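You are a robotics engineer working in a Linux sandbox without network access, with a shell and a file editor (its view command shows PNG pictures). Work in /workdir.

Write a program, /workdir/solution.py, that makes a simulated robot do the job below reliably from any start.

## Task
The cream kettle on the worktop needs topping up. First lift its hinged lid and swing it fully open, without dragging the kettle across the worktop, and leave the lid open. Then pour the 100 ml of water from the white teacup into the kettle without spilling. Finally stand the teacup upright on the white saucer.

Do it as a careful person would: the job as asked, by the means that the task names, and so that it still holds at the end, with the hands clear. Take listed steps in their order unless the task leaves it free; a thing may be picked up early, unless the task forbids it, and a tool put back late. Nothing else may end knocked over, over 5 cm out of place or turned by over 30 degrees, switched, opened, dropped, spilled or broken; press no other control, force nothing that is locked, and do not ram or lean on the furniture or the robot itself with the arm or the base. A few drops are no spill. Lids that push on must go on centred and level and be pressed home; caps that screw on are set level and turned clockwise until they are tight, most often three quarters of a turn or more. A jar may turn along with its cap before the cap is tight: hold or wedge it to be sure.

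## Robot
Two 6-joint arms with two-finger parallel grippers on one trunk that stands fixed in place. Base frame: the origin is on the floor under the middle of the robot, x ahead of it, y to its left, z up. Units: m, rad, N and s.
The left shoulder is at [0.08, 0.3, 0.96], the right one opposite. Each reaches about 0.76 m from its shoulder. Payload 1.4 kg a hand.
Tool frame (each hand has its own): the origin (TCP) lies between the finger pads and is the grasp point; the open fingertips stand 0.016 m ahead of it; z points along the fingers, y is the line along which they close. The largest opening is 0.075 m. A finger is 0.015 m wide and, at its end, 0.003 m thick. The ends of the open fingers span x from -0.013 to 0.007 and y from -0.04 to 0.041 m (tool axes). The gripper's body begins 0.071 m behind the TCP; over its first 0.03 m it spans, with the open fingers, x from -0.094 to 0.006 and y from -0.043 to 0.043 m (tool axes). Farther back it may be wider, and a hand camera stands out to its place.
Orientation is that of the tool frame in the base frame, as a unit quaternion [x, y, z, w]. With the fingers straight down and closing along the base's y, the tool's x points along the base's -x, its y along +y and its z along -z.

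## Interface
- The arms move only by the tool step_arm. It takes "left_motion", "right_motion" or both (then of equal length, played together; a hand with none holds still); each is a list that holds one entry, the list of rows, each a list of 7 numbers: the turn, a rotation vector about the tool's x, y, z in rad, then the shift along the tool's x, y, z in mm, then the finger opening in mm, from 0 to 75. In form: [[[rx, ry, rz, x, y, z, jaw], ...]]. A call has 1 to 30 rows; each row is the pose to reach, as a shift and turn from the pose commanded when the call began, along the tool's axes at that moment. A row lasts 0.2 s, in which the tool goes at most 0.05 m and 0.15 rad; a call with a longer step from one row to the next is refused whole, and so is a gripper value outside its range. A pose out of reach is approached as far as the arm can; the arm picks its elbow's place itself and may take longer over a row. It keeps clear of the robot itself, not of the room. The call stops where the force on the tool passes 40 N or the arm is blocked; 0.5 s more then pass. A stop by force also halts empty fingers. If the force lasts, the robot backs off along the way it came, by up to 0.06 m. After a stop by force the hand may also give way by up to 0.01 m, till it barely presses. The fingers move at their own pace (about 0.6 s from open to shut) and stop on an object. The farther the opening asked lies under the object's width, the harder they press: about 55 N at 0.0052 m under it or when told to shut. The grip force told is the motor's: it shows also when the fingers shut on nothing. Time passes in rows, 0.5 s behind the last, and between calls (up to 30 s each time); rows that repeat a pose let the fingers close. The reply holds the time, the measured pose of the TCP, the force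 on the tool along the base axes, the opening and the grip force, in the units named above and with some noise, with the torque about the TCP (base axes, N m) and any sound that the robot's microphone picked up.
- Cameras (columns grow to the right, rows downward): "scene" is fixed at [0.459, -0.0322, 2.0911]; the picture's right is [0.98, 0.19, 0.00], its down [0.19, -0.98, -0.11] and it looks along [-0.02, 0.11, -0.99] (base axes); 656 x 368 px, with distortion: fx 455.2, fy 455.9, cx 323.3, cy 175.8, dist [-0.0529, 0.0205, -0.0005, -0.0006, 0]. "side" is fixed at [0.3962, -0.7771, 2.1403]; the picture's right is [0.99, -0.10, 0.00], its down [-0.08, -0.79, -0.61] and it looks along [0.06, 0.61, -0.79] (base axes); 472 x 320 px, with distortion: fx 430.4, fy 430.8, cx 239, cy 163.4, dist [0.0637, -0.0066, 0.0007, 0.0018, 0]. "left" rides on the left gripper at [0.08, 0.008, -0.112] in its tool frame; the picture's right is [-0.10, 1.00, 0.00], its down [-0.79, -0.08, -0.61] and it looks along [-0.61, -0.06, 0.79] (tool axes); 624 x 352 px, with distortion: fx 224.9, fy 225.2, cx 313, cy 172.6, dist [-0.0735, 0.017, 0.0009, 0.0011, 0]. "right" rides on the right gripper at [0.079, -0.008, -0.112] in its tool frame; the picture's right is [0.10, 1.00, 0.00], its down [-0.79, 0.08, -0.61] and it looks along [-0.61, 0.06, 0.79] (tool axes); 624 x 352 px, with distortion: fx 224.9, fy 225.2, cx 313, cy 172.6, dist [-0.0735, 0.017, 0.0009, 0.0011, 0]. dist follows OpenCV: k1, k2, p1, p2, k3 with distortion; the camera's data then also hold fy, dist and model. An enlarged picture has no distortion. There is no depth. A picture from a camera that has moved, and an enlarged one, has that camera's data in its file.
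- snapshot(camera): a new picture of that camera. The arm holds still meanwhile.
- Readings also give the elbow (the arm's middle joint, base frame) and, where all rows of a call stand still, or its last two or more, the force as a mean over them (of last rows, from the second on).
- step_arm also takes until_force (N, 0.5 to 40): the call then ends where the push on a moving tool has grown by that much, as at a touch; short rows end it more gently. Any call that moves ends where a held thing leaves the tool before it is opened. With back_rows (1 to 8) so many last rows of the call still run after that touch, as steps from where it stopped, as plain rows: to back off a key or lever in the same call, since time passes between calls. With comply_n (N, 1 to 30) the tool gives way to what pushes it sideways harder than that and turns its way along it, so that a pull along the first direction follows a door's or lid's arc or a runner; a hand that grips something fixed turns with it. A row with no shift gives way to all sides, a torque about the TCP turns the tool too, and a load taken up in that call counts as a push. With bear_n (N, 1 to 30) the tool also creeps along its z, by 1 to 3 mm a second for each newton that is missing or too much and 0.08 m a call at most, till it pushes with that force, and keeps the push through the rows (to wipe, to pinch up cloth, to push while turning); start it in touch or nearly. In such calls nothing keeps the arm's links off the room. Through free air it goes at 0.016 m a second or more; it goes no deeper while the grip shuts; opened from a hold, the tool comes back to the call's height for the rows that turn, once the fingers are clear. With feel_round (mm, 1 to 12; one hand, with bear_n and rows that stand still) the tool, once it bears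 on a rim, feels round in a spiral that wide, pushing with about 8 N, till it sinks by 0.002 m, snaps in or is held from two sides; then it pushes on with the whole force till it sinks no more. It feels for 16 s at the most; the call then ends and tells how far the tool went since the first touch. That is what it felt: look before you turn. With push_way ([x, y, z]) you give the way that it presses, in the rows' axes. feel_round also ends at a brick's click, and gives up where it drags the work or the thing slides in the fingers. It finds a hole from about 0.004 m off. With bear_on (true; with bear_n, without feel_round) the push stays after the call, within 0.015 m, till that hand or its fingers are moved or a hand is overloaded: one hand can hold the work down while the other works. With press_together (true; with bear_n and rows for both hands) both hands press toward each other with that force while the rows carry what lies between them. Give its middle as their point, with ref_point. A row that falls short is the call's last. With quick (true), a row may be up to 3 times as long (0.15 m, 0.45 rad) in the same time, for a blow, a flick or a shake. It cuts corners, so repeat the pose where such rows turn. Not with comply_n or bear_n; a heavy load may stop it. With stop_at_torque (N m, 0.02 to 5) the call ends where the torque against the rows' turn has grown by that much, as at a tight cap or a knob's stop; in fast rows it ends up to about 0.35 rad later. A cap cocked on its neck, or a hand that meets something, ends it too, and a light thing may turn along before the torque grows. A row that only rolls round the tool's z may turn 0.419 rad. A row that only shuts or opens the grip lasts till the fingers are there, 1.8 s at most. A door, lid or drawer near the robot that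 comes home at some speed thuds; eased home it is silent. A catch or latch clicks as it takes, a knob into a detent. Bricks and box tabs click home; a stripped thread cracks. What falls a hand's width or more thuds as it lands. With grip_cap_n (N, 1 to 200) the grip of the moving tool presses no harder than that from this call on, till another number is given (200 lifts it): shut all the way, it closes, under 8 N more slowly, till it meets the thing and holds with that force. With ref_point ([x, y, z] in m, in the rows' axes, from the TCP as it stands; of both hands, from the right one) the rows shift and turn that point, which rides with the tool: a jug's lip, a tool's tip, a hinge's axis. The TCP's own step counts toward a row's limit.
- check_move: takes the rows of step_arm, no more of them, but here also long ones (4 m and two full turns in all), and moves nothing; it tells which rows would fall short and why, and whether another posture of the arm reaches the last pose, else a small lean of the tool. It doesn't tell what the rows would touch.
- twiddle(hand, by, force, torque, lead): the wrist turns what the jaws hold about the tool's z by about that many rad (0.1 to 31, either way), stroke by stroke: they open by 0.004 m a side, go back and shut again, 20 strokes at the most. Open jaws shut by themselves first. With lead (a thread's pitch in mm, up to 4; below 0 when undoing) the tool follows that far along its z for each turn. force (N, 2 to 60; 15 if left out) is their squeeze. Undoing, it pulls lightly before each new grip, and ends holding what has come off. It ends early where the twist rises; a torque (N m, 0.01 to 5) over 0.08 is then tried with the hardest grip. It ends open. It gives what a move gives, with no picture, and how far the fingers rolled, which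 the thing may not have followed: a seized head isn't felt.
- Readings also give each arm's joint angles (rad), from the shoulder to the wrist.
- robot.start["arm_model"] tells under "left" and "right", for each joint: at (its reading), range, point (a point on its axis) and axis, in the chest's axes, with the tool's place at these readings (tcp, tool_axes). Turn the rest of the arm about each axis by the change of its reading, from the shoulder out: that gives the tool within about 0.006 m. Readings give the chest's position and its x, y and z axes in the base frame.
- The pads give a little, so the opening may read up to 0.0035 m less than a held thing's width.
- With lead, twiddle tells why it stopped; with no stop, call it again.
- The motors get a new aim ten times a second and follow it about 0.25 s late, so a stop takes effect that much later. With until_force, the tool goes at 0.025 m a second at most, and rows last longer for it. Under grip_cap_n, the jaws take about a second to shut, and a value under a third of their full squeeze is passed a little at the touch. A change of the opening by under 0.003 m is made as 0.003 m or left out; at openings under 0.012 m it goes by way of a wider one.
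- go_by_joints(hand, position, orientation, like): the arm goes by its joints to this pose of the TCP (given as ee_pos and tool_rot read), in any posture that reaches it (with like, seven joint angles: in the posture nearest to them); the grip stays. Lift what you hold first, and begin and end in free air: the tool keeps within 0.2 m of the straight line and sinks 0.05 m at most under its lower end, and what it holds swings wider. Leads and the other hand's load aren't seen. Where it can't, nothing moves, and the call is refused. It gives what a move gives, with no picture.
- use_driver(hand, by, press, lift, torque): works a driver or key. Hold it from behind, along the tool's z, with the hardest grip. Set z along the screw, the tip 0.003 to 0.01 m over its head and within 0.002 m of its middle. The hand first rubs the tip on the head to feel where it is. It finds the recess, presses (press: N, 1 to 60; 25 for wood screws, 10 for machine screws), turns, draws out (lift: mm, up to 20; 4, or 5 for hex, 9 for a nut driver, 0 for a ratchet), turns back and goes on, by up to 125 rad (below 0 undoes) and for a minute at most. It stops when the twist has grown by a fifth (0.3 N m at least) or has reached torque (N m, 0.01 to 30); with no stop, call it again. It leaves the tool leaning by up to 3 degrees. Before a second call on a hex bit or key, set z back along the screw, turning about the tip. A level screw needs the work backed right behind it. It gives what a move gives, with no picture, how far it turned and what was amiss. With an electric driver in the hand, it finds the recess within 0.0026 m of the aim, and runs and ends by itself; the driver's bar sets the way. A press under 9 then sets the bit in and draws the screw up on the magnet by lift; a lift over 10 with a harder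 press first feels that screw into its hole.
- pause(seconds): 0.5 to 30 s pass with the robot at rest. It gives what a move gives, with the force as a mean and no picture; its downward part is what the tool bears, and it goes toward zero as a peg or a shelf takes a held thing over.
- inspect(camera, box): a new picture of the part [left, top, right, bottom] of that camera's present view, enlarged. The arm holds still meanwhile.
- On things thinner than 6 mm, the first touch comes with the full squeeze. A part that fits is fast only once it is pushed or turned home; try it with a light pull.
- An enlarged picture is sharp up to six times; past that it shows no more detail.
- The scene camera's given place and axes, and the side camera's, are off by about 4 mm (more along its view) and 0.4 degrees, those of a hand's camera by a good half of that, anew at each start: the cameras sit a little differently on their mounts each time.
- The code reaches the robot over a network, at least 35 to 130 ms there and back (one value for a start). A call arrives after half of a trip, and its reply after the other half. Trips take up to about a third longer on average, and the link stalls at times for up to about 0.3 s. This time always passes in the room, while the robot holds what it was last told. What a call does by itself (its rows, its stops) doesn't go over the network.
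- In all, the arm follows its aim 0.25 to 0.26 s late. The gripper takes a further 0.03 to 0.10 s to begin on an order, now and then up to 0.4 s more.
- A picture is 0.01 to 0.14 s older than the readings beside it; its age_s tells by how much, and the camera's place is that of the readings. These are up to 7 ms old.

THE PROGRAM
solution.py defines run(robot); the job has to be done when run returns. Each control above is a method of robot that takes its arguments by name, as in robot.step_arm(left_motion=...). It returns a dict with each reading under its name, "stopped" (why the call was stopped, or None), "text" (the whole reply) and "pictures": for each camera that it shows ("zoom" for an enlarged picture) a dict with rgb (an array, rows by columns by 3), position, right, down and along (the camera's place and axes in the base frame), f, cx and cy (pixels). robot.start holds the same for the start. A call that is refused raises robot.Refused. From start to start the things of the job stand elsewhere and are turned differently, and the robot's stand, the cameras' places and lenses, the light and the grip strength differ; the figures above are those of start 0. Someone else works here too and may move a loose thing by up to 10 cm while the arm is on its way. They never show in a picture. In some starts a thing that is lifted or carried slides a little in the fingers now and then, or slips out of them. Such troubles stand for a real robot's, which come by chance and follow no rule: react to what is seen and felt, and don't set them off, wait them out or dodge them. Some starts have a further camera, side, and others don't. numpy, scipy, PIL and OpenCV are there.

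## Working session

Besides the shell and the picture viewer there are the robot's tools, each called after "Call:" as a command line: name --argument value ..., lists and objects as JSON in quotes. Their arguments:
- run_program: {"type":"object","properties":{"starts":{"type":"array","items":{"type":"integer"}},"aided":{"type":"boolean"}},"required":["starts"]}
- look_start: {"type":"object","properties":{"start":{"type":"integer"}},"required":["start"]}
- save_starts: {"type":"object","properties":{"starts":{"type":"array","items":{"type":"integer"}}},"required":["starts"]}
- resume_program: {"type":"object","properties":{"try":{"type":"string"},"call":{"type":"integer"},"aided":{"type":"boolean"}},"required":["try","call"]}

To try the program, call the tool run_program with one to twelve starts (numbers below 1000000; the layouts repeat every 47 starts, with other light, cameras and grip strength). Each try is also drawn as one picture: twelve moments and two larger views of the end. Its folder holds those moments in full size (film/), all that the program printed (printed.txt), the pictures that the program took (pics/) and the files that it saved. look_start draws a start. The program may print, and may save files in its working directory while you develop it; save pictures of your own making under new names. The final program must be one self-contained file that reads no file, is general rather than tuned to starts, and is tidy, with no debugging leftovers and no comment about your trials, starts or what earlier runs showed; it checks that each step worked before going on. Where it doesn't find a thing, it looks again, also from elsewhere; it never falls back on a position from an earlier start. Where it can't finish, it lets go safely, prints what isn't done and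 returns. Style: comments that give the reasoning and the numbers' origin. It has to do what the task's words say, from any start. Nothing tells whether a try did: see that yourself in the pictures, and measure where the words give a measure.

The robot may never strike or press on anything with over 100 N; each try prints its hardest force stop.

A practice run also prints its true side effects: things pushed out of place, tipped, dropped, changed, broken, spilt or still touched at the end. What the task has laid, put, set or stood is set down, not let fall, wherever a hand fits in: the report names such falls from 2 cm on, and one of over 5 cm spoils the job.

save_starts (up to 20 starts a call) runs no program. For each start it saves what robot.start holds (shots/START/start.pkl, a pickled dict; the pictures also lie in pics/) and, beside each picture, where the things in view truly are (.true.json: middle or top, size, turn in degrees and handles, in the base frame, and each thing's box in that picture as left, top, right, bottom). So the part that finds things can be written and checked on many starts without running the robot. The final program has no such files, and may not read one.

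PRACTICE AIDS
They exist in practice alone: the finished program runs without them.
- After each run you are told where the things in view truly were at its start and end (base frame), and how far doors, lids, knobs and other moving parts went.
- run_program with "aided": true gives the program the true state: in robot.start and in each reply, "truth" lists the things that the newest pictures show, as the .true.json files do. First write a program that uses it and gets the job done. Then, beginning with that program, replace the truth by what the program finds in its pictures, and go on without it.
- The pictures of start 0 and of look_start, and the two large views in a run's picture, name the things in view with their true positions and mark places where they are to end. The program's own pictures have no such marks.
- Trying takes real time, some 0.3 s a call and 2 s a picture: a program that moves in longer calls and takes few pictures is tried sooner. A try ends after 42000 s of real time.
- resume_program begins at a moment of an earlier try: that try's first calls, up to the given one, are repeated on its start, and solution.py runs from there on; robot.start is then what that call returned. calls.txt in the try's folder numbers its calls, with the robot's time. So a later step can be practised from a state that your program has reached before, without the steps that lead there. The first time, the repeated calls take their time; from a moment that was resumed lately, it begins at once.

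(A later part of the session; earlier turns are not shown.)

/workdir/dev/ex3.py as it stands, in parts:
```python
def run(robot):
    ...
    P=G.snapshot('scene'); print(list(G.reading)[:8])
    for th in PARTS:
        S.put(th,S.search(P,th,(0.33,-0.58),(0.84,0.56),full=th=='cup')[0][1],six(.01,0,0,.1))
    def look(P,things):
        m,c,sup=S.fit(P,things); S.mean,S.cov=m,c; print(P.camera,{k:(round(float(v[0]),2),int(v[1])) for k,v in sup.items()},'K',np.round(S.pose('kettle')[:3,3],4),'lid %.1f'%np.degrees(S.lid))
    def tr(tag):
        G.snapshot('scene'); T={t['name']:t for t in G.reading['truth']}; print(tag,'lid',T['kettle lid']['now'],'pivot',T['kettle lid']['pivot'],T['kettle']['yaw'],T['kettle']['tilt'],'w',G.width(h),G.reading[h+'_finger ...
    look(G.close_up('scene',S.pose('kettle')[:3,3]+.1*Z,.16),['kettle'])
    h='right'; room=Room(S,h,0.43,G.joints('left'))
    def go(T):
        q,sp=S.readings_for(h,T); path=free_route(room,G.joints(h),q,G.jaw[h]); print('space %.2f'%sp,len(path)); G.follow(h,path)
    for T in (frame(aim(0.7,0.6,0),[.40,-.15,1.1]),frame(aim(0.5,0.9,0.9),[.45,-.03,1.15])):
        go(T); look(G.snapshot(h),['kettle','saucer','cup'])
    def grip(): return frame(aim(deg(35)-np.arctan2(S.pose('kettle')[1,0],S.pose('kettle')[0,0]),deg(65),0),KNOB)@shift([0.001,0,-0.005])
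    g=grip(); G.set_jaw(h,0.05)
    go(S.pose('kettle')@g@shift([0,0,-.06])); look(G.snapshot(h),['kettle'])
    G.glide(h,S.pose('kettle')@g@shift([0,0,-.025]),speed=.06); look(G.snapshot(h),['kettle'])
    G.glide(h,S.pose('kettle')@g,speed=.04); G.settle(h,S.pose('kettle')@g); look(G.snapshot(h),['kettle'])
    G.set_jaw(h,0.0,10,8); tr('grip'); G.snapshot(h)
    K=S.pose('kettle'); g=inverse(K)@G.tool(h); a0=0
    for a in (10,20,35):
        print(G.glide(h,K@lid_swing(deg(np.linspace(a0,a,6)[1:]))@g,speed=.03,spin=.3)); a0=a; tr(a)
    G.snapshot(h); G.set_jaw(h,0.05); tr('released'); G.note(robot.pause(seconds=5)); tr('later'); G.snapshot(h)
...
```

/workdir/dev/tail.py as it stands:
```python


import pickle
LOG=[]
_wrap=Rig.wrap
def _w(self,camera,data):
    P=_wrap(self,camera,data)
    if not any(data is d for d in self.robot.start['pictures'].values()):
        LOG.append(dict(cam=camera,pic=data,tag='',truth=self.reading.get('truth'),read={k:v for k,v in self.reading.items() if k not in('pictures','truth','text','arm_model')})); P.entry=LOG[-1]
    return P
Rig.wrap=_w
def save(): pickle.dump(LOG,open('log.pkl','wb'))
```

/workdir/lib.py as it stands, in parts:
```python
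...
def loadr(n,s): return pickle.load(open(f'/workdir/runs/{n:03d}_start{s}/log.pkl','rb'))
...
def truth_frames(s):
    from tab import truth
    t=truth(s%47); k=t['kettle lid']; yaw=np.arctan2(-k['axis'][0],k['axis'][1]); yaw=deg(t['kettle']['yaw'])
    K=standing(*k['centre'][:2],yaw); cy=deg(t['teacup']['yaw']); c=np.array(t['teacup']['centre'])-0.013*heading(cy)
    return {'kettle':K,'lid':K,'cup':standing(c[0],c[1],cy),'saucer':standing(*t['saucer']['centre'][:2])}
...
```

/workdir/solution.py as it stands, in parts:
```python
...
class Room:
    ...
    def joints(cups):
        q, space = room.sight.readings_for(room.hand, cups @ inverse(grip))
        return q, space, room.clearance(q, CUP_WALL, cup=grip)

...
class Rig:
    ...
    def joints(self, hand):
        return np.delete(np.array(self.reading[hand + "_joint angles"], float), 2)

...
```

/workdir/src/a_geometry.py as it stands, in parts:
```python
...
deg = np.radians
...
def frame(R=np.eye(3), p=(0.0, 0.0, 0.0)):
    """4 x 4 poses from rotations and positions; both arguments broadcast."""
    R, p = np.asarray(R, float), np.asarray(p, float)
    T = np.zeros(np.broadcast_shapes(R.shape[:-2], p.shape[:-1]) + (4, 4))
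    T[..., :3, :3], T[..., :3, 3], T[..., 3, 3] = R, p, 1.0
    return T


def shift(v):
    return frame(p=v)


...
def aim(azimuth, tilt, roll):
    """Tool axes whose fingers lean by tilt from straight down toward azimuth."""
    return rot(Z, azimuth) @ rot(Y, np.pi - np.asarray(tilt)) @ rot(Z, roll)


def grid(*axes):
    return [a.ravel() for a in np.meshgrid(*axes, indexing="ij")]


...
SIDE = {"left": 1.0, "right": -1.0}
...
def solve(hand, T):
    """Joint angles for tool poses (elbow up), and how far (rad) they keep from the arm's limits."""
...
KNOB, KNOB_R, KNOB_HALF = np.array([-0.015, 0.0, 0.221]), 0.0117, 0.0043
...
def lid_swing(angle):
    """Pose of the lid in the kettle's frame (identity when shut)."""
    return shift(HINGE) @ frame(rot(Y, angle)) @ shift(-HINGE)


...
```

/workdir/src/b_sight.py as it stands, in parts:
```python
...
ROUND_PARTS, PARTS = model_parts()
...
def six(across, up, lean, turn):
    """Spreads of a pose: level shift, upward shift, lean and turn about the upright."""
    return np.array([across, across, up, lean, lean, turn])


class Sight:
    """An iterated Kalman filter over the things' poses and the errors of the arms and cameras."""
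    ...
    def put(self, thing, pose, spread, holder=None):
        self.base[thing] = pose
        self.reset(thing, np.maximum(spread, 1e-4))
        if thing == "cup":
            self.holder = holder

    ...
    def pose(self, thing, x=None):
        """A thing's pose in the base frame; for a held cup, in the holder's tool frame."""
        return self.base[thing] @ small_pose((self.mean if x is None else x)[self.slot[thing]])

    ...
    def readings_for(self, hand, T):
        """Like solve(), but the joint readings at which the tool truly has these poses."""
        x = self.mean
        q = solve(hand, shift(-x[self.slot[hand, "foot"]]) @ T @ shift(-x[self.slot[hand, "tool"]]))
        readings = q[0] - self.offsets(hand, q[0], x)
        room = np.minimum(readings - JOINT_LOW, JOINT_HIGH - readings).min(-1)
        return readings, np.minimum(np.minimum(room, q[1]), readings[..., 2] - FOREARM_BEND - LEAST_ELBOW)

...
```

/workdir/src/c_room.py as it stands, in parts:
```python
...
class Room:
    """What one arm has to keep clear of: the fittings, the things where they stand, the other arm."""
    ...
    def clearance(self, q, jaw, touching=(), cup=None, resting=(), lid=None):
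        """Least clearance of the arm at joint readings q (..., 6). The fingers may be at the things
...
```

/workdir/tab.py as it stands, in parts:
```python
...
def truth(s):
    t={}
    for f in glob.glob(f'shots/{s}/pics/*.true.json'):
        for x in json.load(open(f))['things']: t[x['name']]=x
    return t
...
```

```bash
cd /workdir && cat tab.py show.py mont.py && python tab.py | head -60; python - <<'E'
from tab import truth
import pprint
pprint.pprint(truth(0))
E
```

```text
import json,sys,pickle,glob,os,numpy as np
def truth(s):
    t={}
    for f in glob.glob(f'shots/{s}/pics/*.true.json'):
        for x in json.load(open(f))['things']: t[x['name']]=x
    return t
if __name__=='__main__':
  for s in sorted(int(os.path.basename(p)) for p in glob.glob('shots/*')):
    t=truth(s)
    d=pickle.load(open(f'shots/{s}/start.pkl','rb'))
    f=lambda n:'%.3f %6.3f'%tuple(t[n]['centre'][:2]) if n in t else '   --   --  '
    print('%2d'%s,'S' if 'side' in d['pictures'] else '-','lid',f('kettle lid'),'%4d'%t['kettle']['yaw'],'cup',f('teacup'),'%4d'%t['teacup']['yaw'],'sau',f('saucer'),'base',f('kettle base'),'z%.2f'%t['kettle']['foot_top_z'][0],'L',np.round(d['left_ee_pos'],2),'R',np.round(d['right_ee_pos'],2), t['teacup']['size'][1], t['kettle']['size'][1])
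import pickle,sys,glob
from mont import mont
L=pickle.load(open(glob.glob(f'runs/{int(sys.argv[1]):03d}_*/log.pkl')[0],'rb'))
idx=[int(a) for a in sys.argv[3:]] or range(len(L))
mont([L[i]['pic']['rgb'] for i in idx],int(sys.argv[2]),'/tmp/m.png',['%d %s'%(i,L[i]['tag']) for i in idx])
import pickle,sys,numpy as np,cv2
def mont(ims,cols,out,labels=None):
    h=max(i.shape[0] for i in ims); w=max(i.shape[1] for i in ims)
    rows=(len(ims)+cols-1)//cols
    M=np.zeros((rows*h,cols*w,3),np.uint8)
    for k,i in enumerate(ims):
        if i.ndim==2: i=np.dstack([i]*3)
        r,c=divmod(k,cols); M[r*h:r*h+i.shape[0],c*w:c*w+i.shape[1]]=i
        if labels is not None: cv2.putText(M,str(labels[k]),(c*w+3,r*h+16),0,0.55,(255,0,0),2)
    cv2.imwrite(out,M[...,::-1])
if __name__=='__main__':
    ss=list(map(int,sys.argv[2:]))
    mont([pickle.load(open(f'shots/{s}/start.pkl','rb'))['pictures'][sys.argv[1]]['rgb'] for s in ss],3,'/tmp/m.png',ss)
 0 S lid 0.602  0.137  -71 cup 0.550  0.339  -11 sau 0.567 -0.174 base    --   --   z0.91 L [0.3  0.3  0.89] R [ 0.31 -0.3   0.88] 0.086 0.156
 1 S lid 0.592  0.009   11 cup 0.538  0.337 -119 sau 0.465 -0.252 base 0.681 -0.252 z0.91 L [0.31 0.3  0.88] R [ 0.31 -0.3   0.88] 0.086 0.156
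 2 S lid 0.466 -0.158  169 cup 0.549  0.112  -33 sau 0.480 -0.365 base    --   --   z0.91 L [0.31 0.3  1.03] R [ 0.24 -0.46  1.03] 0.086 0.156
 3 S lid 0.636  0.041   57 cup 0.569  0.352  -61 sau 0.421 -0.272 base    --   --   z0.91 L [0.31 0.3  1.03] R [ 0.24 -0.46  1.03] 0.086 0.156
 4 S lid 0.679  0.041  -87 cup 0.412  0.223 -120 sau 0.455 -0.349 base    --   --   z0.91 L [0.3  0.3  1.03] R [ 0.24 -0.46  1.03] 0.086 0.156
 5 S lid 0.653 -0.025 -127 cup 0.578  0.228  -63 sau 0.463 -0.332 base 0.676 -0.352 z0.91 L [0.31 0.3  0.88] R [ 0.31 -0.3   0.88] 0.086 0.156
 6 S lid 0.719 -0.042  159 cup 0.572  0.178   72 sau 0.457 -0.170 base 0.728 -0.271 z0.91 L [0.3  0.3  0.88] R [ 0.31 -0.3   0.88] 0.086 0.156
 7 S lid 0.635  0.084 -155 cup 0.516  0.357 -169 sau 0.474 -0.183 base 0.728 -0.281 z0.91 L [0.31 0.3  0.88] R [ 0.31 -0.3   0.88] 0.086 0.156
 8 S lid 0.645 -0.107  -76 cup 0.465  0.251   29 sau 0.426 -0.386 base    --   --   z0.91 L [0.31 0.3  1.03] R [ 0.24 -0.46  1.03] 0.086 0.156
 9 S lid 0.620  0.002   45 cup 0.685  0.302  -49 sau 0.536 -0.229 base 0.738 -0.252 z0.91 L [0.31 0.3  0.88] R [ 0.31 -0.3   0.88] 0.086 0.156
10 S lid 0.563 -0.075  147 cup 0.646  0.229  -58 sau 0.515 -0.330 base    --   --   z0.91 L [0.3  0.3  0.89] R [ 0.31 -0.3   0.88] 0.086 0.156
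11 S lid 0.545  0.033  -29 cup 0.552  0.246 -126 sau 0.469 -0.300 base    --   --   z0.91 L [0.31 0.3  1.03] R [ 0.24 -0.46  1.03] 0.086 0.156
12 S lid 0.673 -0.042  176 cup 0.484  0.109   -5 sau 0.495 -0.355 base 0.684 -0.302 z0.91 L [0.3  0.3  0.88] R [ 0.31 -0.3   0.88] 0.086 0.156
13 S lid 0.553  0.139  127 cup 0.579  0.387   21 sau 0.485 -0.142 base 0.728 -0.220 z0.91 L [0.31 0.3  0.89] R [ 0.31 -0.3   0.88] 0.086 0.156
14 S lid 0.662  0.083  134 cup 0.517  0.380  114 sau 0.425 -0.195 base    --   --   z0.91 L [0.31 0.3  1.03] R [ 0.24 -0.46  1.03] 0.086 0.156
15 S lid 0.571  0.012 -169 cup 0.615  0.268   94 sau 0.529 -0.275 base 0.757 -0.302 z0.91 L [0.31 0.3  0.88] R [ 0.31 -0.3   0.88] 0.086 0.156
16 S lid 0.610 -0.032 -159 cup 0.551  0.261  -42 sau 0.541 -0.289 base    --   --   z0.91 L [0.4  0.3  0.89] R [ 0.31 -0.3   0.88] 0.086 0.156
17 S lid 0.609  0.026   45 cup 0.586  0.281  130 sau 0.482 -0.351 base 0.693 -0.302 z0.91 L [0.31 0.3  0.88] R [ 0.31 -0.3   0.88] 0.086 0.156
18 S lid 0.654  0.070  153 cup 0.508  0.451  157 sau 0.489 -0.242 base 0.728 -0.226 z0.91 L [0.31 0.3  0.88] R [ 0.31 -0.3   0.88] 0.086 0.156
19 S lid 0.741 -0.152  160 cup 0.449  0.199   82 sau 0.474 -0.441 base 0.672 -0.402 z0.91 L [0.31 0.3  0.88] R [ 0.31 -0.3   0.88] 0.086 0.156
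20 S lid 0.672  0.058   98 cup 0.554  0.261    1 sau 0.447 -0.135 base    --   --   z0.91 L [0.31 0.3  1.03] R [ 0.24 -0.46  1.03] 0.086 0.156
21 S lid 0.732  0.088  113 cup 0.427  0.279   69 sau 0.483 -0.211 base 0.728 -0.265 z0.91 L [0.29 0.38 0.88] R [ 0.31 -0.3   0.88] 0.086 0.156
22 S lid 0.605  0.021  129 cup 0.675  0.305 -119 sau 0.455 -0.259 base 0.728 -0.266 z0.91 L [0.31 0.3  0.88] R [ 0.3  -0.25  0.88] 0.086 0.156
23 S lid 0.684 -0.011   80 cup 0.501  0.299 -175 sau 0.453 -0.320 base 0.661 -0.302 z0.91 L [0.31 0.3  0.88] R [ 0.3  -0.25  0.88] 0.086 0.156
24 S lid 0.599 -0.060  117 cup 0.495  0.223  -80 sau 0.521 -0.293 base 0.720 -0.302 z0.91 L [0.31 0.3  0.88] R [ 0.31 -0.3   0.88] 0.086 0.156
25 S lid 0.576 -0.056 -164 cup 0.630  0.190  157 sau 0.462 -0.383 base    --   --   z0.91 L [0.31 0.3  0.88] R [ 0.31 -0.3   0.88] 0.086 0.156
26 S lid 0.547  0.034   21 cup 0.423  0.288   33 sau 0.415 -0.203 base    --   --   z0.91 L [0.31 0.3  1.03] R [ 0.24 -0.46  1.03] 0.086 0.156
27 S lid 0.626 -0.011   29 cup 0.523  0.279  129 sau 0.398 -0.121 base    --   --   z0.91 L [0.24 0.46 1.03] R [ 0.24 -0.46  1.03] 0.086 0.156
28 S lid 0.589 -0.014   -3 cup 0.431  0.178   38 sau 0.474 -0.337 base 0.728 -0.335 z0.91 L [0.31 0.3  0.89] R [ 0.31 -0.3   0.89] 0.086 0.156
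29 S lid 0.668  0.072   15 cup 0.598  0.368 -145 sau 0.496 -0.138 base    --   --   z0.91 L [0.31 0.3  0.88] R [ 0.31 -0.3   0.88] 0.086 0.156
30 S lid 0.610  0.038 -131 cup 0.489  0.248  -60 sau 0.437 -0.260 base    --   --   z0.91 L [0.3  0.3  1.03] R [ 0.24 -0.46  1.03] 0.086 0.156
31 S lid 0.647  0.114 -180 cup 0.541  0.283 -117 sau 0.452 -0.149 base    --   --   z0.91 L [0.3  0.3  1.03] R [ 0.24 -0.46  1.03] 0.086 0.156
32 S lid 0.658  0.047 -180 cup 0.640  0.219 -113 sau 0.491 -0.157 base 0.728 -0.219 z0.91 L [0.31 0.3  0.88] R [ 0.31 -0.3   0.88] 0.086 0.156
33 S lid 0.535  0.001  -21 cup 0.469  0.263 -171 sau 0.519 -0.363 base 0.728 -0.304 z0.91 L [0.31 0.3  0.88] R [ 0.31 -0.3   0.88] 0.086 0.156
34 S lid 0.684  0.054   27 cup 0.631  0.331 -172 sau 0.452 -0.326 base 0.728 -0.271 z0.91 L [0.31 0.3  0.88] R [ 0.3  -0.25  0.88] 0.086 0.156
35 S lid 0.593 -0.076 -176 cup 0.654  0.129  -97 sau 0.460 -0.372 base    --   --   z0.91 L [0.3  0.3  0.89] R [ 0.31 -0.3   0.88] 0.086 0.156
36 S lid 0.643  0.042  -59 cup 0.529  0.212    0 sau 0.495 -0.247 base 0.728 -0.275 z0.91 L [0.31 0.3  0.89] R [ 0.31 -0.3   0.88] 0.086 0.156
37 S lid 0.698 -0.095 -171 cup 0.432  0.076  -10 sau 0.437 -0.381 base    --   --   z0.91 L [0.31 0.3  1.03] R [ 0.24 -0.46  1.03] 0.086 0.156
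38 S lid 0.520 -0.125 -171 cup 0.521  0.110  -68 sau 0.460 -0.367 base 0.728 -0.346 z0.91 L [0.31 0.3  0.89] R [ 0.3  -0.25  0.88] 0.086 0.156
39 S lid 0.708  0.070 -123 cup 0.511  0.305  -22 sau 0.505 -0.183 base 0.728 -0.291 z0.91 L [0.31 0.3  0.88] R [ 0.31 -0.3   0.88] 0.086 0.156
40 S lid 0.705  0.018 -165 cup 0.514  0.307  115 sau 0.504 -0.237 base    --   --   z0.91 L [0.3  0.3  0.89] R [ 0.31 -0.3   0.88] 0.086 0.156
41 S lid 0.568  0.052   -2 cup 0.583  0.218    3 sau 0.449 -0.270 base 0.728 -0.285 z0.91 L [0.31 0.3  0.88] R [ 0.3  -0.38  0.89] 0.086 0.156
42 S lid 0.621 -0.026   45 cup 0.588  0.292  124 sau 0.481 -0.346 base    --   --   z0.91 L [0.31 0.3  1.03] R [ 0.24 -0.46  1.03] 0.086 0.156
43 S lid 0.590  0.006  120 cup 0.655  0.255    3 sau 0.599 -0.271 base 0.789 -0.302 z0.91 L [0.4  0.3  0.89] R [ 0.39 -0.3   0.88] 0.086 0.156
44 S lid 0.653 -0.006 -134 cup 0.454  0.189 -106 sau 0.536 -0.372 base 0.728 -0.317 z0.91 L [0.3  0.3  0.88] R [ 0.31 -0.3   0.88] 0.086 0.156
45 S lid 0.658  0.025 -100 cup 0.662  0.235  -42 sau 0.533 -0.298 base 0.728 -0.274 z0.91 L [0.31 0.3  0.88] R [ 0.31 -0.3   0.88] 0.086 0.156
46 S lid 0.667  0.036   53 cup 0.619  0.317  -93 sau 0.479 -0.197 base 0.728 -0.273 z0.91 L [0.3  0.3  0.89] R [ 0.31 -0.3   0.88] 0.086 0.156
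47 S lid 0.602  0.137  -71 cup 0.550  0.339  -11 sau 0.567 -0.174 base    --   --   z0.91 L [0.3  0.3  0.89] R [ 0.31 -0.3   0.88] 0.086 0.156
48 S lid 0.592  0.009   11 cup 0.538  0.337 -119 sau 0.465 -0.252 base 0.681 -0.252 z0.91 L [0.31 0.3  0.88] R [ 0.31 -0.3   0.88] 0.086 0.156
49 S lid 0.466 -0.158  169 cup 0.549  0.112  -33 sau 0.480 -0.365 base    --   --   z0.91 L [0.31 0.3  1.03] R [ 0.24 -0.46  1.03] 0.086 0.156
50 S lid 0.636  0.041   57 cup 0.569  0.352  -61 sau 0.421 -0.272 base    --   --   z0.91 L [0.31 0.3  1.03] R [ 0.24 -0.46  1.03] 0.086 0.156
51 S lid 0.679  0.041  -87 cup 0.412  0.223 -120 sau 0.455 -0.349 base    --   --   z0.91 L [0.3  0.3  1.03] R [ 0.24 -0.46  1.03] 0.086 0.156
52 S lid 0.653 -0.025 -127 cup 0.578  0.228  -63 sau 0.463 -0.332 base 0.676 -0.352 z0.91 L [0.31 0.3  0.88] R [ 0.31 -0.3   0.88] 0.086 0.156
53 S lid 0.719 -0.042  159 cup 0.572  0.178   72 sau 0.457 -0.170 base 0.728 -0.271 z0.91 L [0.31 0.3  0.88] R [ 0.31 -0.3   0.88] 0.086 0.156
54 S lid 0.635  0.084 -155 cup 0.516  0.357 -169 sau 0.474 -0.183 base 0.728 -0.281 z0.91 L [0.31 0.3  0.88] R [ 0.31 -0.3   0.88] 0.086 0.156
55 S lid 0.645 -0.107  -76 cup 0.465  0.251   29 sau 0.426 -0.386 base    --   --   z0.91 L [0.31 0.3  1.03] R [ 0.24 -0.46  1.03] 0.086 0.156
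56 S lid 0.620  0.002   45 cup 0.685  0.302  -49 sau 0.536 -0.229 base 0.738 -0.252 z0.91 L [0.3  0.3  0.88] R [ 0.31 -0.3   0.88] 0.086 0.156
57 S lid 0.563 -0.075  147 cup 0.646  0.229  -58 sau 0.515 -0.330 base    --   --   z0.91 L [0.3  0.3  0.89] R [ 0.31 -0.3   0.88] 0.086 0.156
58 S lid 0.545  0.033  -29 cup 0.552  0.246 -126 sau 0.469 -0.300 base    --   --   z0.91 L [0.31 0.3  1.03] R [ 0.24 -0.46  1.03] 0.086 0.156
59 S lid 0.673 -0.042  176 cup 0.484  0.109   -5 sau 0.495 -0.355 base 0.684 -0.302 z0.91 L [0.3  0.3  0.88] R [ 0.31 -0.3   0.88] 0.086 0.156
{'dishwasher power button': {'axis': [1.0, 0.0, 0.0],
                             'box': [294, 184, 306, 194],
                             'centre': [0.45, 0.27, 0.771],
                             'handles': [[0.448, 0.27, 0.771]],
                             'moves': 'slides',
                             'name': 'dishwasher power button',
                             'now': -0.0,
                             'shut_open': [0.0, 0.002]},
 'dishwasher program dial': {'axis': [1.0, 0.0, 0.0],
                             'box': [257, 175, 272, 205],
                             'centre': [0.441, 0.21, 0.777],
                             'handles': [[0.438, 0.21, 0.777]],
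                             'moves': 'turns',
                             'name': 'dishwasher program dial',
                             'now': 0.0,
                             'pivot': [0.452, 0.21, 0.777],
                             'shut_open': [0.0, 240.0]},
 'dishwasher start button': {'axis': [1.0, 0.0, 0.0],
                             'box': [87, 194, 100, 202],
                             'centre': [0.45, -0.07, 0.771],
                             'handles': [[0.448, -0.07, 0.771]],
                             'moves': 'slides',
                             'name': 'dishwasher start button',
                             'now': -0.0,
                             'shut_open': [0.0, 0.002]},
 'kettle': {'box': [152, 310, 212, 358],
            'centre': [0.61, 0.11, 1.008],
            'foot_top_z': [0.91, 1.106],
            'handles': [[0.642, 0.022, 1.023]],
            'name': 'kettle',
            'size': [0.219, 0.156, 0.196],
            'tilt': 0,
            'yaw': -71.0},
 'kettle lid': {'axis': [0.94, 0.33, 0.0],
                'centre': [0.602, 0.137, 1.109],
                'handles': [[0.596, 0.152, 1.132]],
                'moves': 'turns',
                'name': 'kettle lid',
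                'now': -0.0,
                'pivot': [0.62, 0.082, 1.109],
                'shut_open': [0.0, 82.0]},
 'kettle switch': {'axis': [0.76, -0.65, 0.0],
                   'box': [120, 323, 163, 337],
                   'centre': [0.527, 0.056, 0.932],
                   'handles': [[0.524, 0.052, 0.936]],
                   'moves': 'turns',
                   'name': 'kettle switch',
                   'now': -0.0,
                   'pivot': [0.553, 0.085, 0.932],
                   'shut_open': [0.0, 14.0]},
 'saucer': {'box': [-11, 311, 73, 345],
            'centre': [0.567, -0.174, 0.92],
            'foot_top_z': [0.91, 0.93],
            'name': 'saucer',
            'size': [0.15, 0.148, 0.02],
            'tilt': 0,
            'yaw': 169.0},
 "second right waiters' station drawer": {'axis': [-1.0, 0.0, 0.0],
                                          'box': [-7, 146, 122, 196],
                                          'centre': [0.676, -0.372, 0.642],
                                          'handles': [[0.43, -0.372, 0.659]],
                                          'moves': 'slides',
                                          'name': "second right waiters' "
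                                                  'station drawer',
                                          'now': 0.0,
                                          'shut_open': [0.0, 0.475]},
 'teacup': {'centre': [0.55, 0.339, 0.941],
            'foot_top_z': [0.91, 0.972],
            'handles': [[0.601, 0.329, 0.95]],
            'name': 'teacup',
            'size': [0.112, 0.086, 0.062],
            'tilt': 0,
            'yaw': -11.0},
 "top right waiters' station drawer": {'axis': [-1.0, 0.0, 0.0],
                                       'box': [-7, 191, 77, 255],
                                       'centre': [0.676, -0.372, 0.788],
                                       'handles': [[0.43, -0.372, 0.805]],
                                       'moves': 'slides',
                                       'name': "top right waiters' station "
                                               'drawer',
                                       'now': 0.0,
                                       'shut_open': [0.0, 0.475]}}
```

View /workdir/start0/pics/000_side.png

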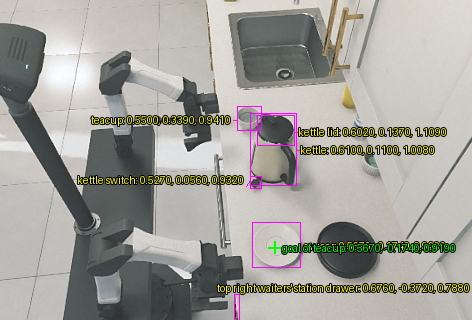

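```bash
cd /workdir && cat > t_lid0.py <<'E'
from lib import *
from tab import truth
import time,sys
def world(s):
    S=Sight(); F=truth_frames(s)
    for t in PARTS: S.put(t,F[t],six(0,0,0,0))
    T=truth(s%47); edge=T['dishwasher power button']['centre'][0]-0.02 if 'dishwasher power button' in T else 0.4
    return S,edge
PARK={h:solve(h,frame(aim(0.9*SIDE[h],0.8,0),[0.25,0.55*SIDE[h],1.12]))[0] for h in SIDE}
if __name__=='__main__':
  for s in range(47):
    S,edge=world(s); K=S.pose('kettle'); out=[]
    az,ti=grid(deg(np.arange(0,360,10)),deg(np.arange(-90,91,7.5)))
    g=frame(aim(az,ti,0),KNOB)@shift([0.001,0,-0.005])
    angles=deg(np.linspace(0,82,13))
    for h in SIDE:
        room=Room(S,h,edge,PARK['left' if h=='right' else 'right'])
        ok=np.ones(len(g),bool); far=np.full(len(g),-1.)
        for a in angles:
            q,sp=S.readings_for(h,K@lid_swing(a)@g); ok&=sp>0.04
            i=np.flatnonzero(ok)
            if len(i): ok[i]&=room.clearance(q[i],0.03,touching=('knob',),lid=a)>0.001
            far[ok]=np.degrees(a)
        j=far.argmax(); out.append('%s %3.0f n=%3d az %4.0f ti %4.0f'%(h[0],far[j],(far==far[j]).sum(),np.degrees(az[j]+np.arctan2(K[1,0],K[0,0]))%360,np.degrees(ti[j])))
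    print('%2d'%s,np.round(K[:2,3],2),'%4.0f'%np.degrees(np.arctan2(K[1,0],K[0,0])),' | '.join(out))
E
time python t_lid0.py
```

```text
 0 [0.6  0.14]  -71 l  82 n=  4 az   19 ti   90 | r  82 n=  7 az   19 ti   90
 1 [0.59 0.01]   11 l  34 n=  2 az  291 ti   90 | r  20 n=  6 az   11 ti   90
 2 [ 0.47 -0.16]  169 l  82 n=  9 az  259 ti   90 | r  82 n= 32 az    9 ti   38
 3 [0.64 0.04]   57 l  82 n= 15 az  287 ti   82 | r  14 n=  5 az    7 ti   90
 4 [0.68 0.04]  -87 l  34 n=  1 az    3 ti   90 | r  82 n=  4 az   13 ti   90
 5 [ 0.65 -0.02] -127 l  82 n= 10 az  313 ti   90 | r  82 n=  2 az  343 ti   90
 6 [ 0.72 -0.04]  159 l  -1 n=900 az  159 ti  -90 | r  82 n=  1 az   29 ti   90
 7 [0.64 0.08] -155 l  82 n= 15 az  285 ti   90 | r  20 n=  2 az   45 ti   90
 8 [ 0.64 -0.11]  -76 l   7 n=  2 az  324 ti   90 | r  82 n= 24 az  354 ti   82
 9 [0.62 0.  ]   45 l  82 n=  8 az  285 ti   82 | r  20 n=  2 az   15 ti   90
10 [ 0.56 -0.08]  147 l  55 n=  1 az  297 ti   75 | r  82 n= 28 az   17 ti   60
11 [0.55 0.03]  -29 l  27 n=  7 az  331 ti   90 | r  82 n=  9 az   51 ti   90
12 [ 0.67 -0.04]  176 l  41 n=  1 az  316 ti   90 | r  75 n=  1 az   56 ti   90
13 [0.55 0.14]  127 l  82 n= 21 az  347 ti   53 | r  82 n= 11 az  357 ti   90
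14 [0.66 0.08]  134 l  82 n=  1 az   24 ti   90 | r  82 n=  4 az   14 ti   90
15 [0.57 0.01] -169 l  82 n= 15 az  271 ti   90 | r  75 n=  3 az   71 ti   75
16 [ 0.61 -0.03] -159 l  82 n= 13 az  281 ti   90 | r  62 n=  1 az   41 ti   68
17 [0.61 0.03]   45 l  82 n= 12 az  275 ti   90 | r  20 n=  1 az   25 ti   90
18 [0.65 0.07]  153 l  55 n=  2 az    3 ti   75 | r  82 n=  4 az   23 ti   90
19 [ 0.74 -0.15]  160 l  -1 n=900 az  160 ti  -90 | r  75 n=  1 az   30 ti   90
20 [0.67 0.06]   98 l  82 n= 14 az  328 ti   75 | r  14 n=  2 az   18 ti   90
21 [0.73 0.09]  113 l  82 n=  2 az  343 ti   90 | r  -1 n=900 az  113 ti  -90
22 [0.6  0.02]  129 l  82 n=  3 az    9 ti   75 | r  82 n= 23 az  349 ti   82
23 [ 0.68 -0.01]   80 l  82 n=  7 az  310 ti   90 | r  14 n=  4 az    0 ti   90
24 [ 0.6  -0.06]  117 l  82 n=  2 az  357 ti   82 | r  82 n= 30 az  347 ti   68
25 [ 0.58 -0.06] -164 l  82 n= 14 az  276 ti   90 | r  68 n=  1 az   36 ti   60
26 [0.55 0.03]   21 l  82 n=  3 az  281 ti   82 | r  27 n=  1 az   41 ti   90
27 [ 0.63 -0.01]   29 l  41 n=  1 az  299 ti   90 | r  14 n= 10 az   29 ti   82
28 [ 0.59 -0.01]   -3 l  20 n=  7 az  287 ti   90 | r  27 n=  5 az   27 ti   90
29 [0.67 0.07]   15 l  20 n=  4 az  315 ti   90 | r   7 n=  2 az   25 ti   90
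30 [0.61 0.04] -131 l  82 n= 25 az  299 ti   82 | r  62 n=  3 az  349 ti   90
31 [0.65 0.11] -180 l  68 n=  3 az  300 ti   82 | r  -1 n=900 az  180 ti  -90
32 [0.66 0.05] -180 l  68 n=  3 az  300 ti   90 | r  68 n=  1 az   50 ti   90
33 [0.54 0.  ]  -21 l  27 n=  7 az  339 ti   90 | r  82 n=  4 az   69 ti   90
34 [0.68 0.05]   27 l  20 n=  2 az  317 ti   90 | r   0 n=  8 az   27 ti   82
35 [ 0.59 -0.08] -176 l  82 n=  6 az  284 ti   90 | r  75 n=  3 az   54 ti   68
36 [0.64 0.04]  -59 l  20 n=  5 az  331 ti   90 | r  82 n= 10 az   21 ti   90
37 [ 0.7 -0.1] -171 l  -1 n=900 az  189 ti  -90 | r  41 n=  2 az   39 ti   82
38 [ 0.52 -0.12] -171 l  82 n= 16 az  269 ti   90 | r  82 n=  3 az   29 ti   45
39 [0.71 0.07] -123 l  82 n= 10 az  317 ti   90 | r  -1 n=900 az  237 ti  -90
40 [0.7  0.02] -165 l  82 n=  1 az  325 ti   90 | r  -1 n=900 az  195 ti  -90
41 [0.57 0.05]   -2 l  27 n=  9 az  268 ti   90 | r  27 n=  4 az   38 ti   90
42 [ 0.62 -0.03]   45 l  82 n=  6 az  285 ti   90 | r  20 n=  5 az  355 ti   90
43 [0.59 0.01]  120 l  82 n=  8 az  350 ti   68 | r  82 n= 23 az  350 ti   75
44 [ 0.65 -0.01] -134 l  82 n= 14 az  306 ti   82 | r  62 n=  2 az  346 ti   90
45 [0.66 0.02] -100 l  82 n=  6 az  350 ti   90 | r  82 n=  7 az    0 ti   90
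46 [0.67 0.04]   53 l  82 n=  6 az  293 ti   90 | r   7 n=  5 az    3 ti   90
real	0m3.230s
user	0m3.182s
sys	0m0.146s
```

```bash
cd /workdir && python - <<'E'
s=open('dev/ex3.py').read()
s=s.replace("def grip(): return frame(aim(deg(35)-np.arctan2(S.pose('kettle')[1,0],S.pose('kettle')[0,0]),deg(65),0),KNOB)@shift([0.001,0,-0.005])",
"""def grip():
        az,ti=grid(deg(np.arange(0,360,5)),deg(np.arange(-90,91,5))); K=S.pose('kettle')
        g=frame(aim(az,ti,0),KNOB)@shift([0.001,0,-0.005]); sc=np.full(len(g),0.4)
        for a in deg(np.linspace(0,82,13)):
            q,sp=S.readings_for(h,K@lid_swing(a)@g); sc=np.minimum(sc,sp); i=np.flatnonzero(sc>0)
            sc[i]=np.minimum(sc[i],60*room.clearance(q[i],0.03,touching=('knob',),lid=a))
        j=sc.argmax(); print('grip',np.degrees([az[j],ti[j]]),sc[j]); return g[j]""")
s=s.replace("frame(aim(0.7,0.6,0),[.40,-.15,1.1]),frame(aim(0.5,0.9,0.9),[.45,-.03,1.15])","frame(aim(0.5,0.6,0),[.38,-.22,1.1]),frame(aim(0.5,0.8,0.6),[.42,-.15,1.18])")
s=s.replace("Room(S,h,0.43","Room(S,h,0.40")
s=s.replace("g=grip(); G.set_jaw","room=Room(S,h,0.40,G.joints('left')); g=grip(); G.set_jaw")
open('dev/ex3.py','w').write(s)
E
cat src/[a-y]_*.py dev/tail.py dev/ex3.py > solution.py; python -c "import solution"
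```

```text
(no output)
```

Call:
run_program --starts '[10]' --aided true

```text
start 10: the program ran to its end; ended at 72 s after 53 calls; force stops 0; side effects: none; picture: runs/008_start10/film.png
truly, at the start (base frame, m): kettle lid middle [0.563, -0.075, 1.109], turned to -0.0 degrees (shut 0.0, open 82.0); teacup middle [0.646, 0.229, 0.941], turned -58.0 degrees; kettle middle [0.54, -0.059, 1.008], turned 147.0 degrees; saucer middle [0.515, -0.33, 0.92], turned -154.0 degrees; dishwasher power button middle [0.4, 0.22, 0.771], slid to -0.0 (shut 0.0, open 0.002); dishwasher program dial middle [0.391, 0.16, 0.777], turned to 0.0 degrees (shut 0.0, open 240.0); dishwasher start button middle [0.4, -0.12, 0.771], slid to -0.0 (shut 0.0, open 0.002); top right waiters' station drawer middle [0.626, -0.422, 0.788], slid to 0.0 (shut 0.0, open 0.475); kettle switch middle [0.572, 0.035, 0.932], turned to -0.0 degrees (shut 0.0, open 14.0); second right waiters' station drawer middle [0.626, -0.422, 0.642], slid to 0.0 (shut 0.0, open 0.475)
truly, at the end (base frame, m): kettle lid middle [0.563, -0.072, 1.109], turned to -0.0 degrees (shut 0.0, open 82.0); teacup middle [0.646, 0.229, 0.941], turned -58.0 degrees; kettle middle [0.541, -0.054, 1.008], turned 143.0 degrees; saucer middle [0.515, -0.33, 0.92], turned -154.0 degrees; kettle switch middle [0.581, 0.037, 0.932], turned to 0.0 degrees (shut 0.0, open 14.0); dishwasher start button middle [0.4, -0.12, 0.771], slid to -0.0 (shut 0.0, open 0.002); kettle base middle [0.765, -0.302, 0.921], turned -90.0 degrees
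truly, parts that move: kettle lid turns from 0 (shut) to 82 (open) degrees: -0 at the start, -0 to -0 on the way, -0 at the end; dishwasher power button slides from 0 (shut) to 2 (open) mm: -0 at the start, -0 to -0 on the way, -0 at the end; dishwasher program dial turns from 0 (shut) to 240 (open) degrees: 0 at the start, 0 to 0 on the way, 0 at the end; dishwasher start button slides from 0 (shut) to 2 (open) mm: -0 at the start, -0 to -0 on the way, -0 at the end; top right waiters' station drawer slides from 0 (shut) to 475 (open) mm: 0 at the start, 0 to 0 on the way, 0 at the end; kettle switch turns from 0 (shut) to 14 (open) degrees: -0 at the start, -0 to -0 on the way, 0 at the end; second right waiters' station drawer slides from 0 (shut) to 475 (open) mm: 0 at the start, 0 to 0 on the way, 0 at the end
['stopped', 'text', 'time', 'left_ee_pos', 'left_tool_rot', 'left_contact_force', 'left_ft_torque', 'left_width']
scene {'kettle': (0.77, 1160)} K [ 0.5624 -0.0738  0.91  ] lid 0.0
space 0.37 49
right {'kettle': (0.82, 548), 'saucer': (0.99, 308), 'cup': (0.14, 28)} K [ 0.5627 -0.0739  0.91  ] lid 0.0
space 0.37 15
right {'kettle': (0.85, 704), 'saucer': (1.0, 220), 'cup': (0.51, 148)} K [ 0.5625 -0.0736  0.91  ] lid -0.0
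grip [255.  90.] 0.4
space 0.96 37
right {'kettle': (0.63, 712)} K [ 0.5616 -0.0735  0.91  ] lid -0.0
right {'kettle': (0.55, 728)} K [ 0.5617 -0.0736  0.91  ] lid -0.0
right {'kettle': (0.34, 700)} K [ 0.5617 -0.0736  0.91  ] lid -0.0
grip lid -0.0 pivot [0.515, -0.043, 1.109] 147.0 0 w 0.0234 7.5 [-3.6, -0.9, 0.5]
None
10 lid -0.0 pivot [0.515, -0.043, 1.109] 147.0 0 w 0.0231 6.5 [3.1, 0.2, 0.0]
None
20 lid 0.0 pivot [0.514, -0.043, 1.109] 145.0 0 w 0.0224 9.2 [8.2, -0.4, 0.2]
stopped in row 11 (right hand): the arm was blocked; the commanded pose is now the measured one
35 lid 0.0 pivot [0.499, -0.04, 1.11] 147.0 4 w 0.0216 5.5 [0.0, -2.0, -1.6]
released lid -0.0 pivot [0.517, -0.036, 1.109] 143.0 0 w 0.0504 0.1 [-1.9, -0.5, -0.2]
later lid -0.0 pivot [0.517, -0.036, 1.109] 143.0 0 w 0.0504 0.1 [-1.8, -1.8, 0.4]
grip lid -0.0 pivot [0.517, -0.036, 1.109] 143.0 0 w 0.0 1.2 [1.4, -0.9, 0.2]
0.7209207059887438 None
50 lid -0.0 pivot [0.517, -0.036, 1.109] 143.0 0 w 0.0 1.7 [4.4, 0.7, -0.8]
0.616446217810155 None
65 lid -0.0 pivot [0.517, -0.036, 1.109] 143.0 0 w 0.0 1.0 [2.9, 0.8, 1.0]
0.548267911401679 None
75 lid -0.0 pivot [0.517, -0.036, 1.109] 143.0 0 w 0.0 0.8 [1.5, -0.6, 1.0]
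0.5022215420677127 None
82 lid -0.0 pivot [0.517, -0.036, 1.109] 143.0 0 w 0.0 1.6 [1.0, -0.4, 3.6]
0.47679409873376133 None
86 lid -0.0 pivot [0.517, -0.036, 1.109] 143.0 0 w 0.0 1.4 [0.1, -0.7, 1.4]
released lid -0.0 pivot [0.517, -0.036, 1.109] 143.0 0 w 0.0497 0.1 [0.5, -0.7, 1.7]
away lid -0.0 pivot [0.517, -0.036, 1.109] 143.0 0 w 0.0497 0.1 [3.2, 3.0, 1.6]
```

View /workdir/runs/008_start10/film.png

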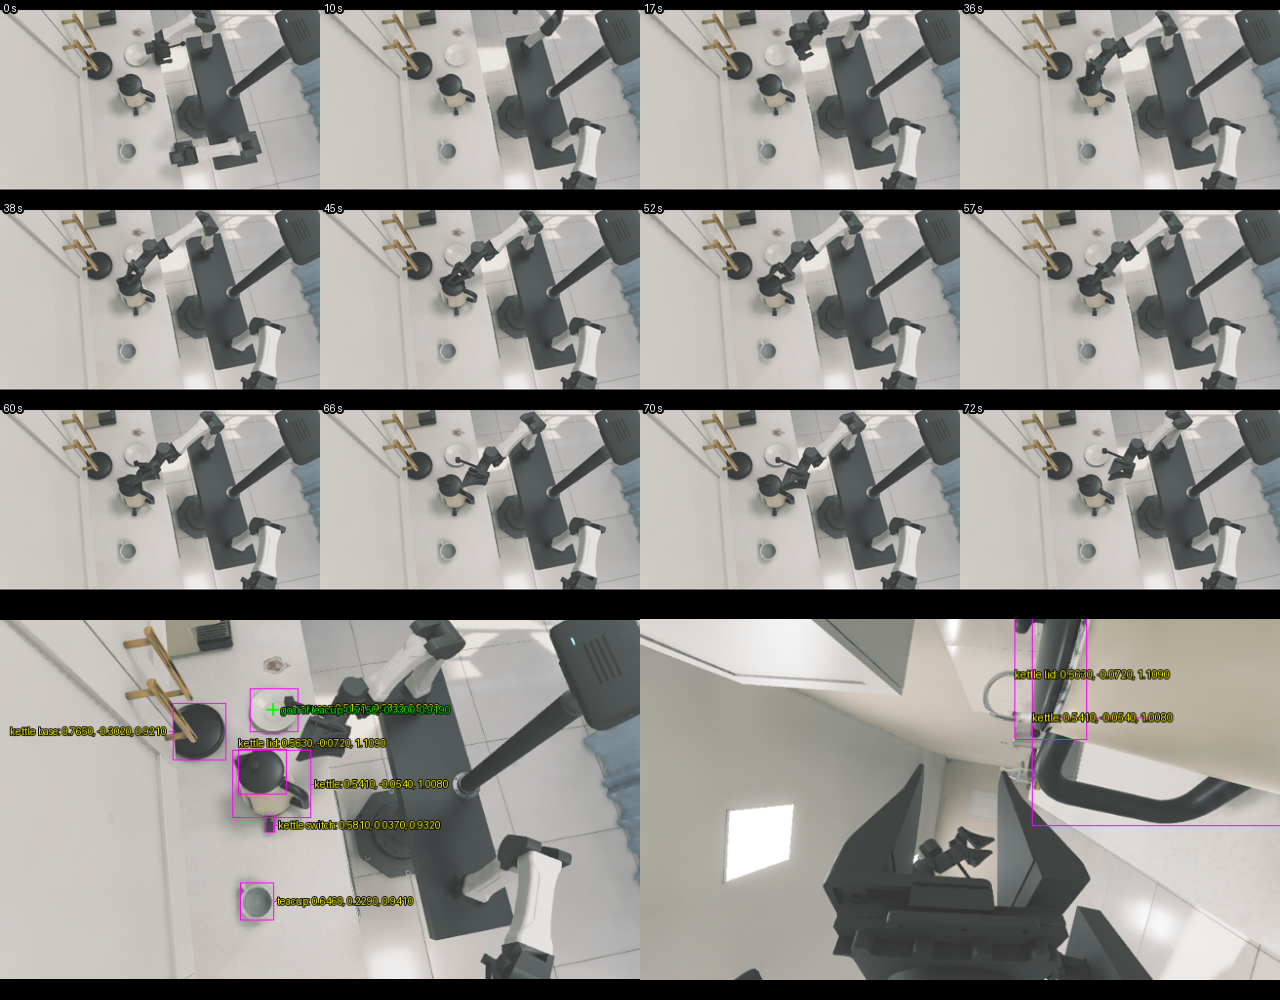

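```bash
cd /workdir && cat runs/008_start10/calls.txt | cut -c1-200 | head -60; python - <<'E'
from lib import *
L=loadr(8,10)
print([(i,e['cam']) for i,e in enumerate(L)])
E
```

```text
1 1.8 s step_arm
2 5.1 s step_arm
3 6.9 s step_arm
4 10.2 s step_arm
5 10.3 s snapshot
6 13.4 s inspect
7 17.5 s step_arm
8 17.5 s snapshot
9 20.5 s step_arm
10 20.6 s snapshot
11 22.9 s step_arm
12 26.1 s step_arm
13 26.1 s snapshot
14 28.1 s step_arm
15 28.1 s snapshot
16 30.5 s step_arm
17 31.8 s step_arm
18 31.9 s snapshot
19 36.5 s step_arm
20 36.5 s snapshot
21 36.6 s snapshot
22 38.4 s step_arm
23 38.4 s snapshot
24 41.1 s step_arm
25 41.2 s snapshot
26 44.5 s step_arm
27 44.5 s snapshot
28 44.6 s snapshot
29 46.4 s step_arm
30 46.4 s snapshot
31 52.0 s pause
32 52.0 s snapshot
33 52.1 s snapshot
34 57.1 s step_arm
35 57.2 s snapshot
36 59.9 s step_arm
37 60.0 s snapshot
38 62.2 s step_arm
39 62.2 s snapshot
40 64.0 s step_arm
41 64.1 s snapshot
42 65.8 s step_arm
43 65.9 s snapshot
44 67.5 s step_arm
45 67.5 s snapshot
46 67.6 s snapshot
47 69.6 s step_arm
48 69.6 s snapshot
49 71.2 s step_arm
50 71.3 s snapshot
51 71.4 s snapshot
52 71.4 s inspect
53 71.5 s inspect
[(0, 'scene'), (1, 'scene'), (2, 'right'), (3, 'right'), (4, 'right'), (5, 'right'), (6, 'right'), (7, 'scene'), (8, 'right'), (9, 'scene'), (10, 'scene'), (11, 'scene'), (12, 'right'), (13, 'scene'), (14, 'scene'), (15, 'right'), (16, 'scene'), (17, 'scene'), (18, 'scene'), (19, 'scene'), (20, 'scene'), (21, 'scene'), (22, 'right'), (23, 'scene'), (24, 'scene'), (25, 'right'), (26, 'side'), (27, 'scene')]
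```

```bash
cd /workdir && python show.py 8 2 4 5 6 8 12 15; python - <<'E'
from lib import *
L=loadr(8,10)
for i in (6,7,9,10,11,13):
    r=L[i]['read']; print(i,r['time'],r['right_ee_pos'],r['right_tool_rot'],r['right_joint angles'],r['right_ft_torque'])
E
```

```text
6 31.8 [0.5543, -0.089, 1.1606] [-0.258, 0.623, 0.265, 0.689] [0.251, 0.152, 0.0, 1.815, -0.499, 1.066, 0.024] [0.0, -0.04, 0.03]
7 36.5 [0.5541, -0.088, 1.1605] [-0.258, 0.624, 0.266, 0.688] [0.253, 0.152, 0.0, 1.815, -0.499, 1.066, 0.026] [-0.01, -0.13, 0.03]
9 38.4 [0.5542, -0.0865, 1.1616] [-0.298, 0.598, 0.217, 0.712] [0.272, 0.145, 0.0, 1.84, -0.534, 1.087, -0.108] [0.01, 0.16, 0.08]
10 41.1 [0.5498, -0.0879, 1.165] [-0.336, 0.564, 0.15, 0.739] [0.297, 0.113, 0.0, 1.901, -0.595, 1.134, -0.271] [0.04, 0.15, 0.07]
11 44.5 [0.5328, -0.0813, 1.1709] [-0.401, 0.509, 0.08, 0.757] [0.335, 0.059, 0.0, 1.974, -0.641, 1.14, -0.489] [-0.05, 0.17, 0.02]
13 46.4 [0.531, -0.0791, 1.1722] [-0.407, 0.502, 0.085, 0.758] [0.335, 0.059, 0.0, 1.976, -0.648, 1.122, -0.489] [0.03, 0.05, -0.08]
```

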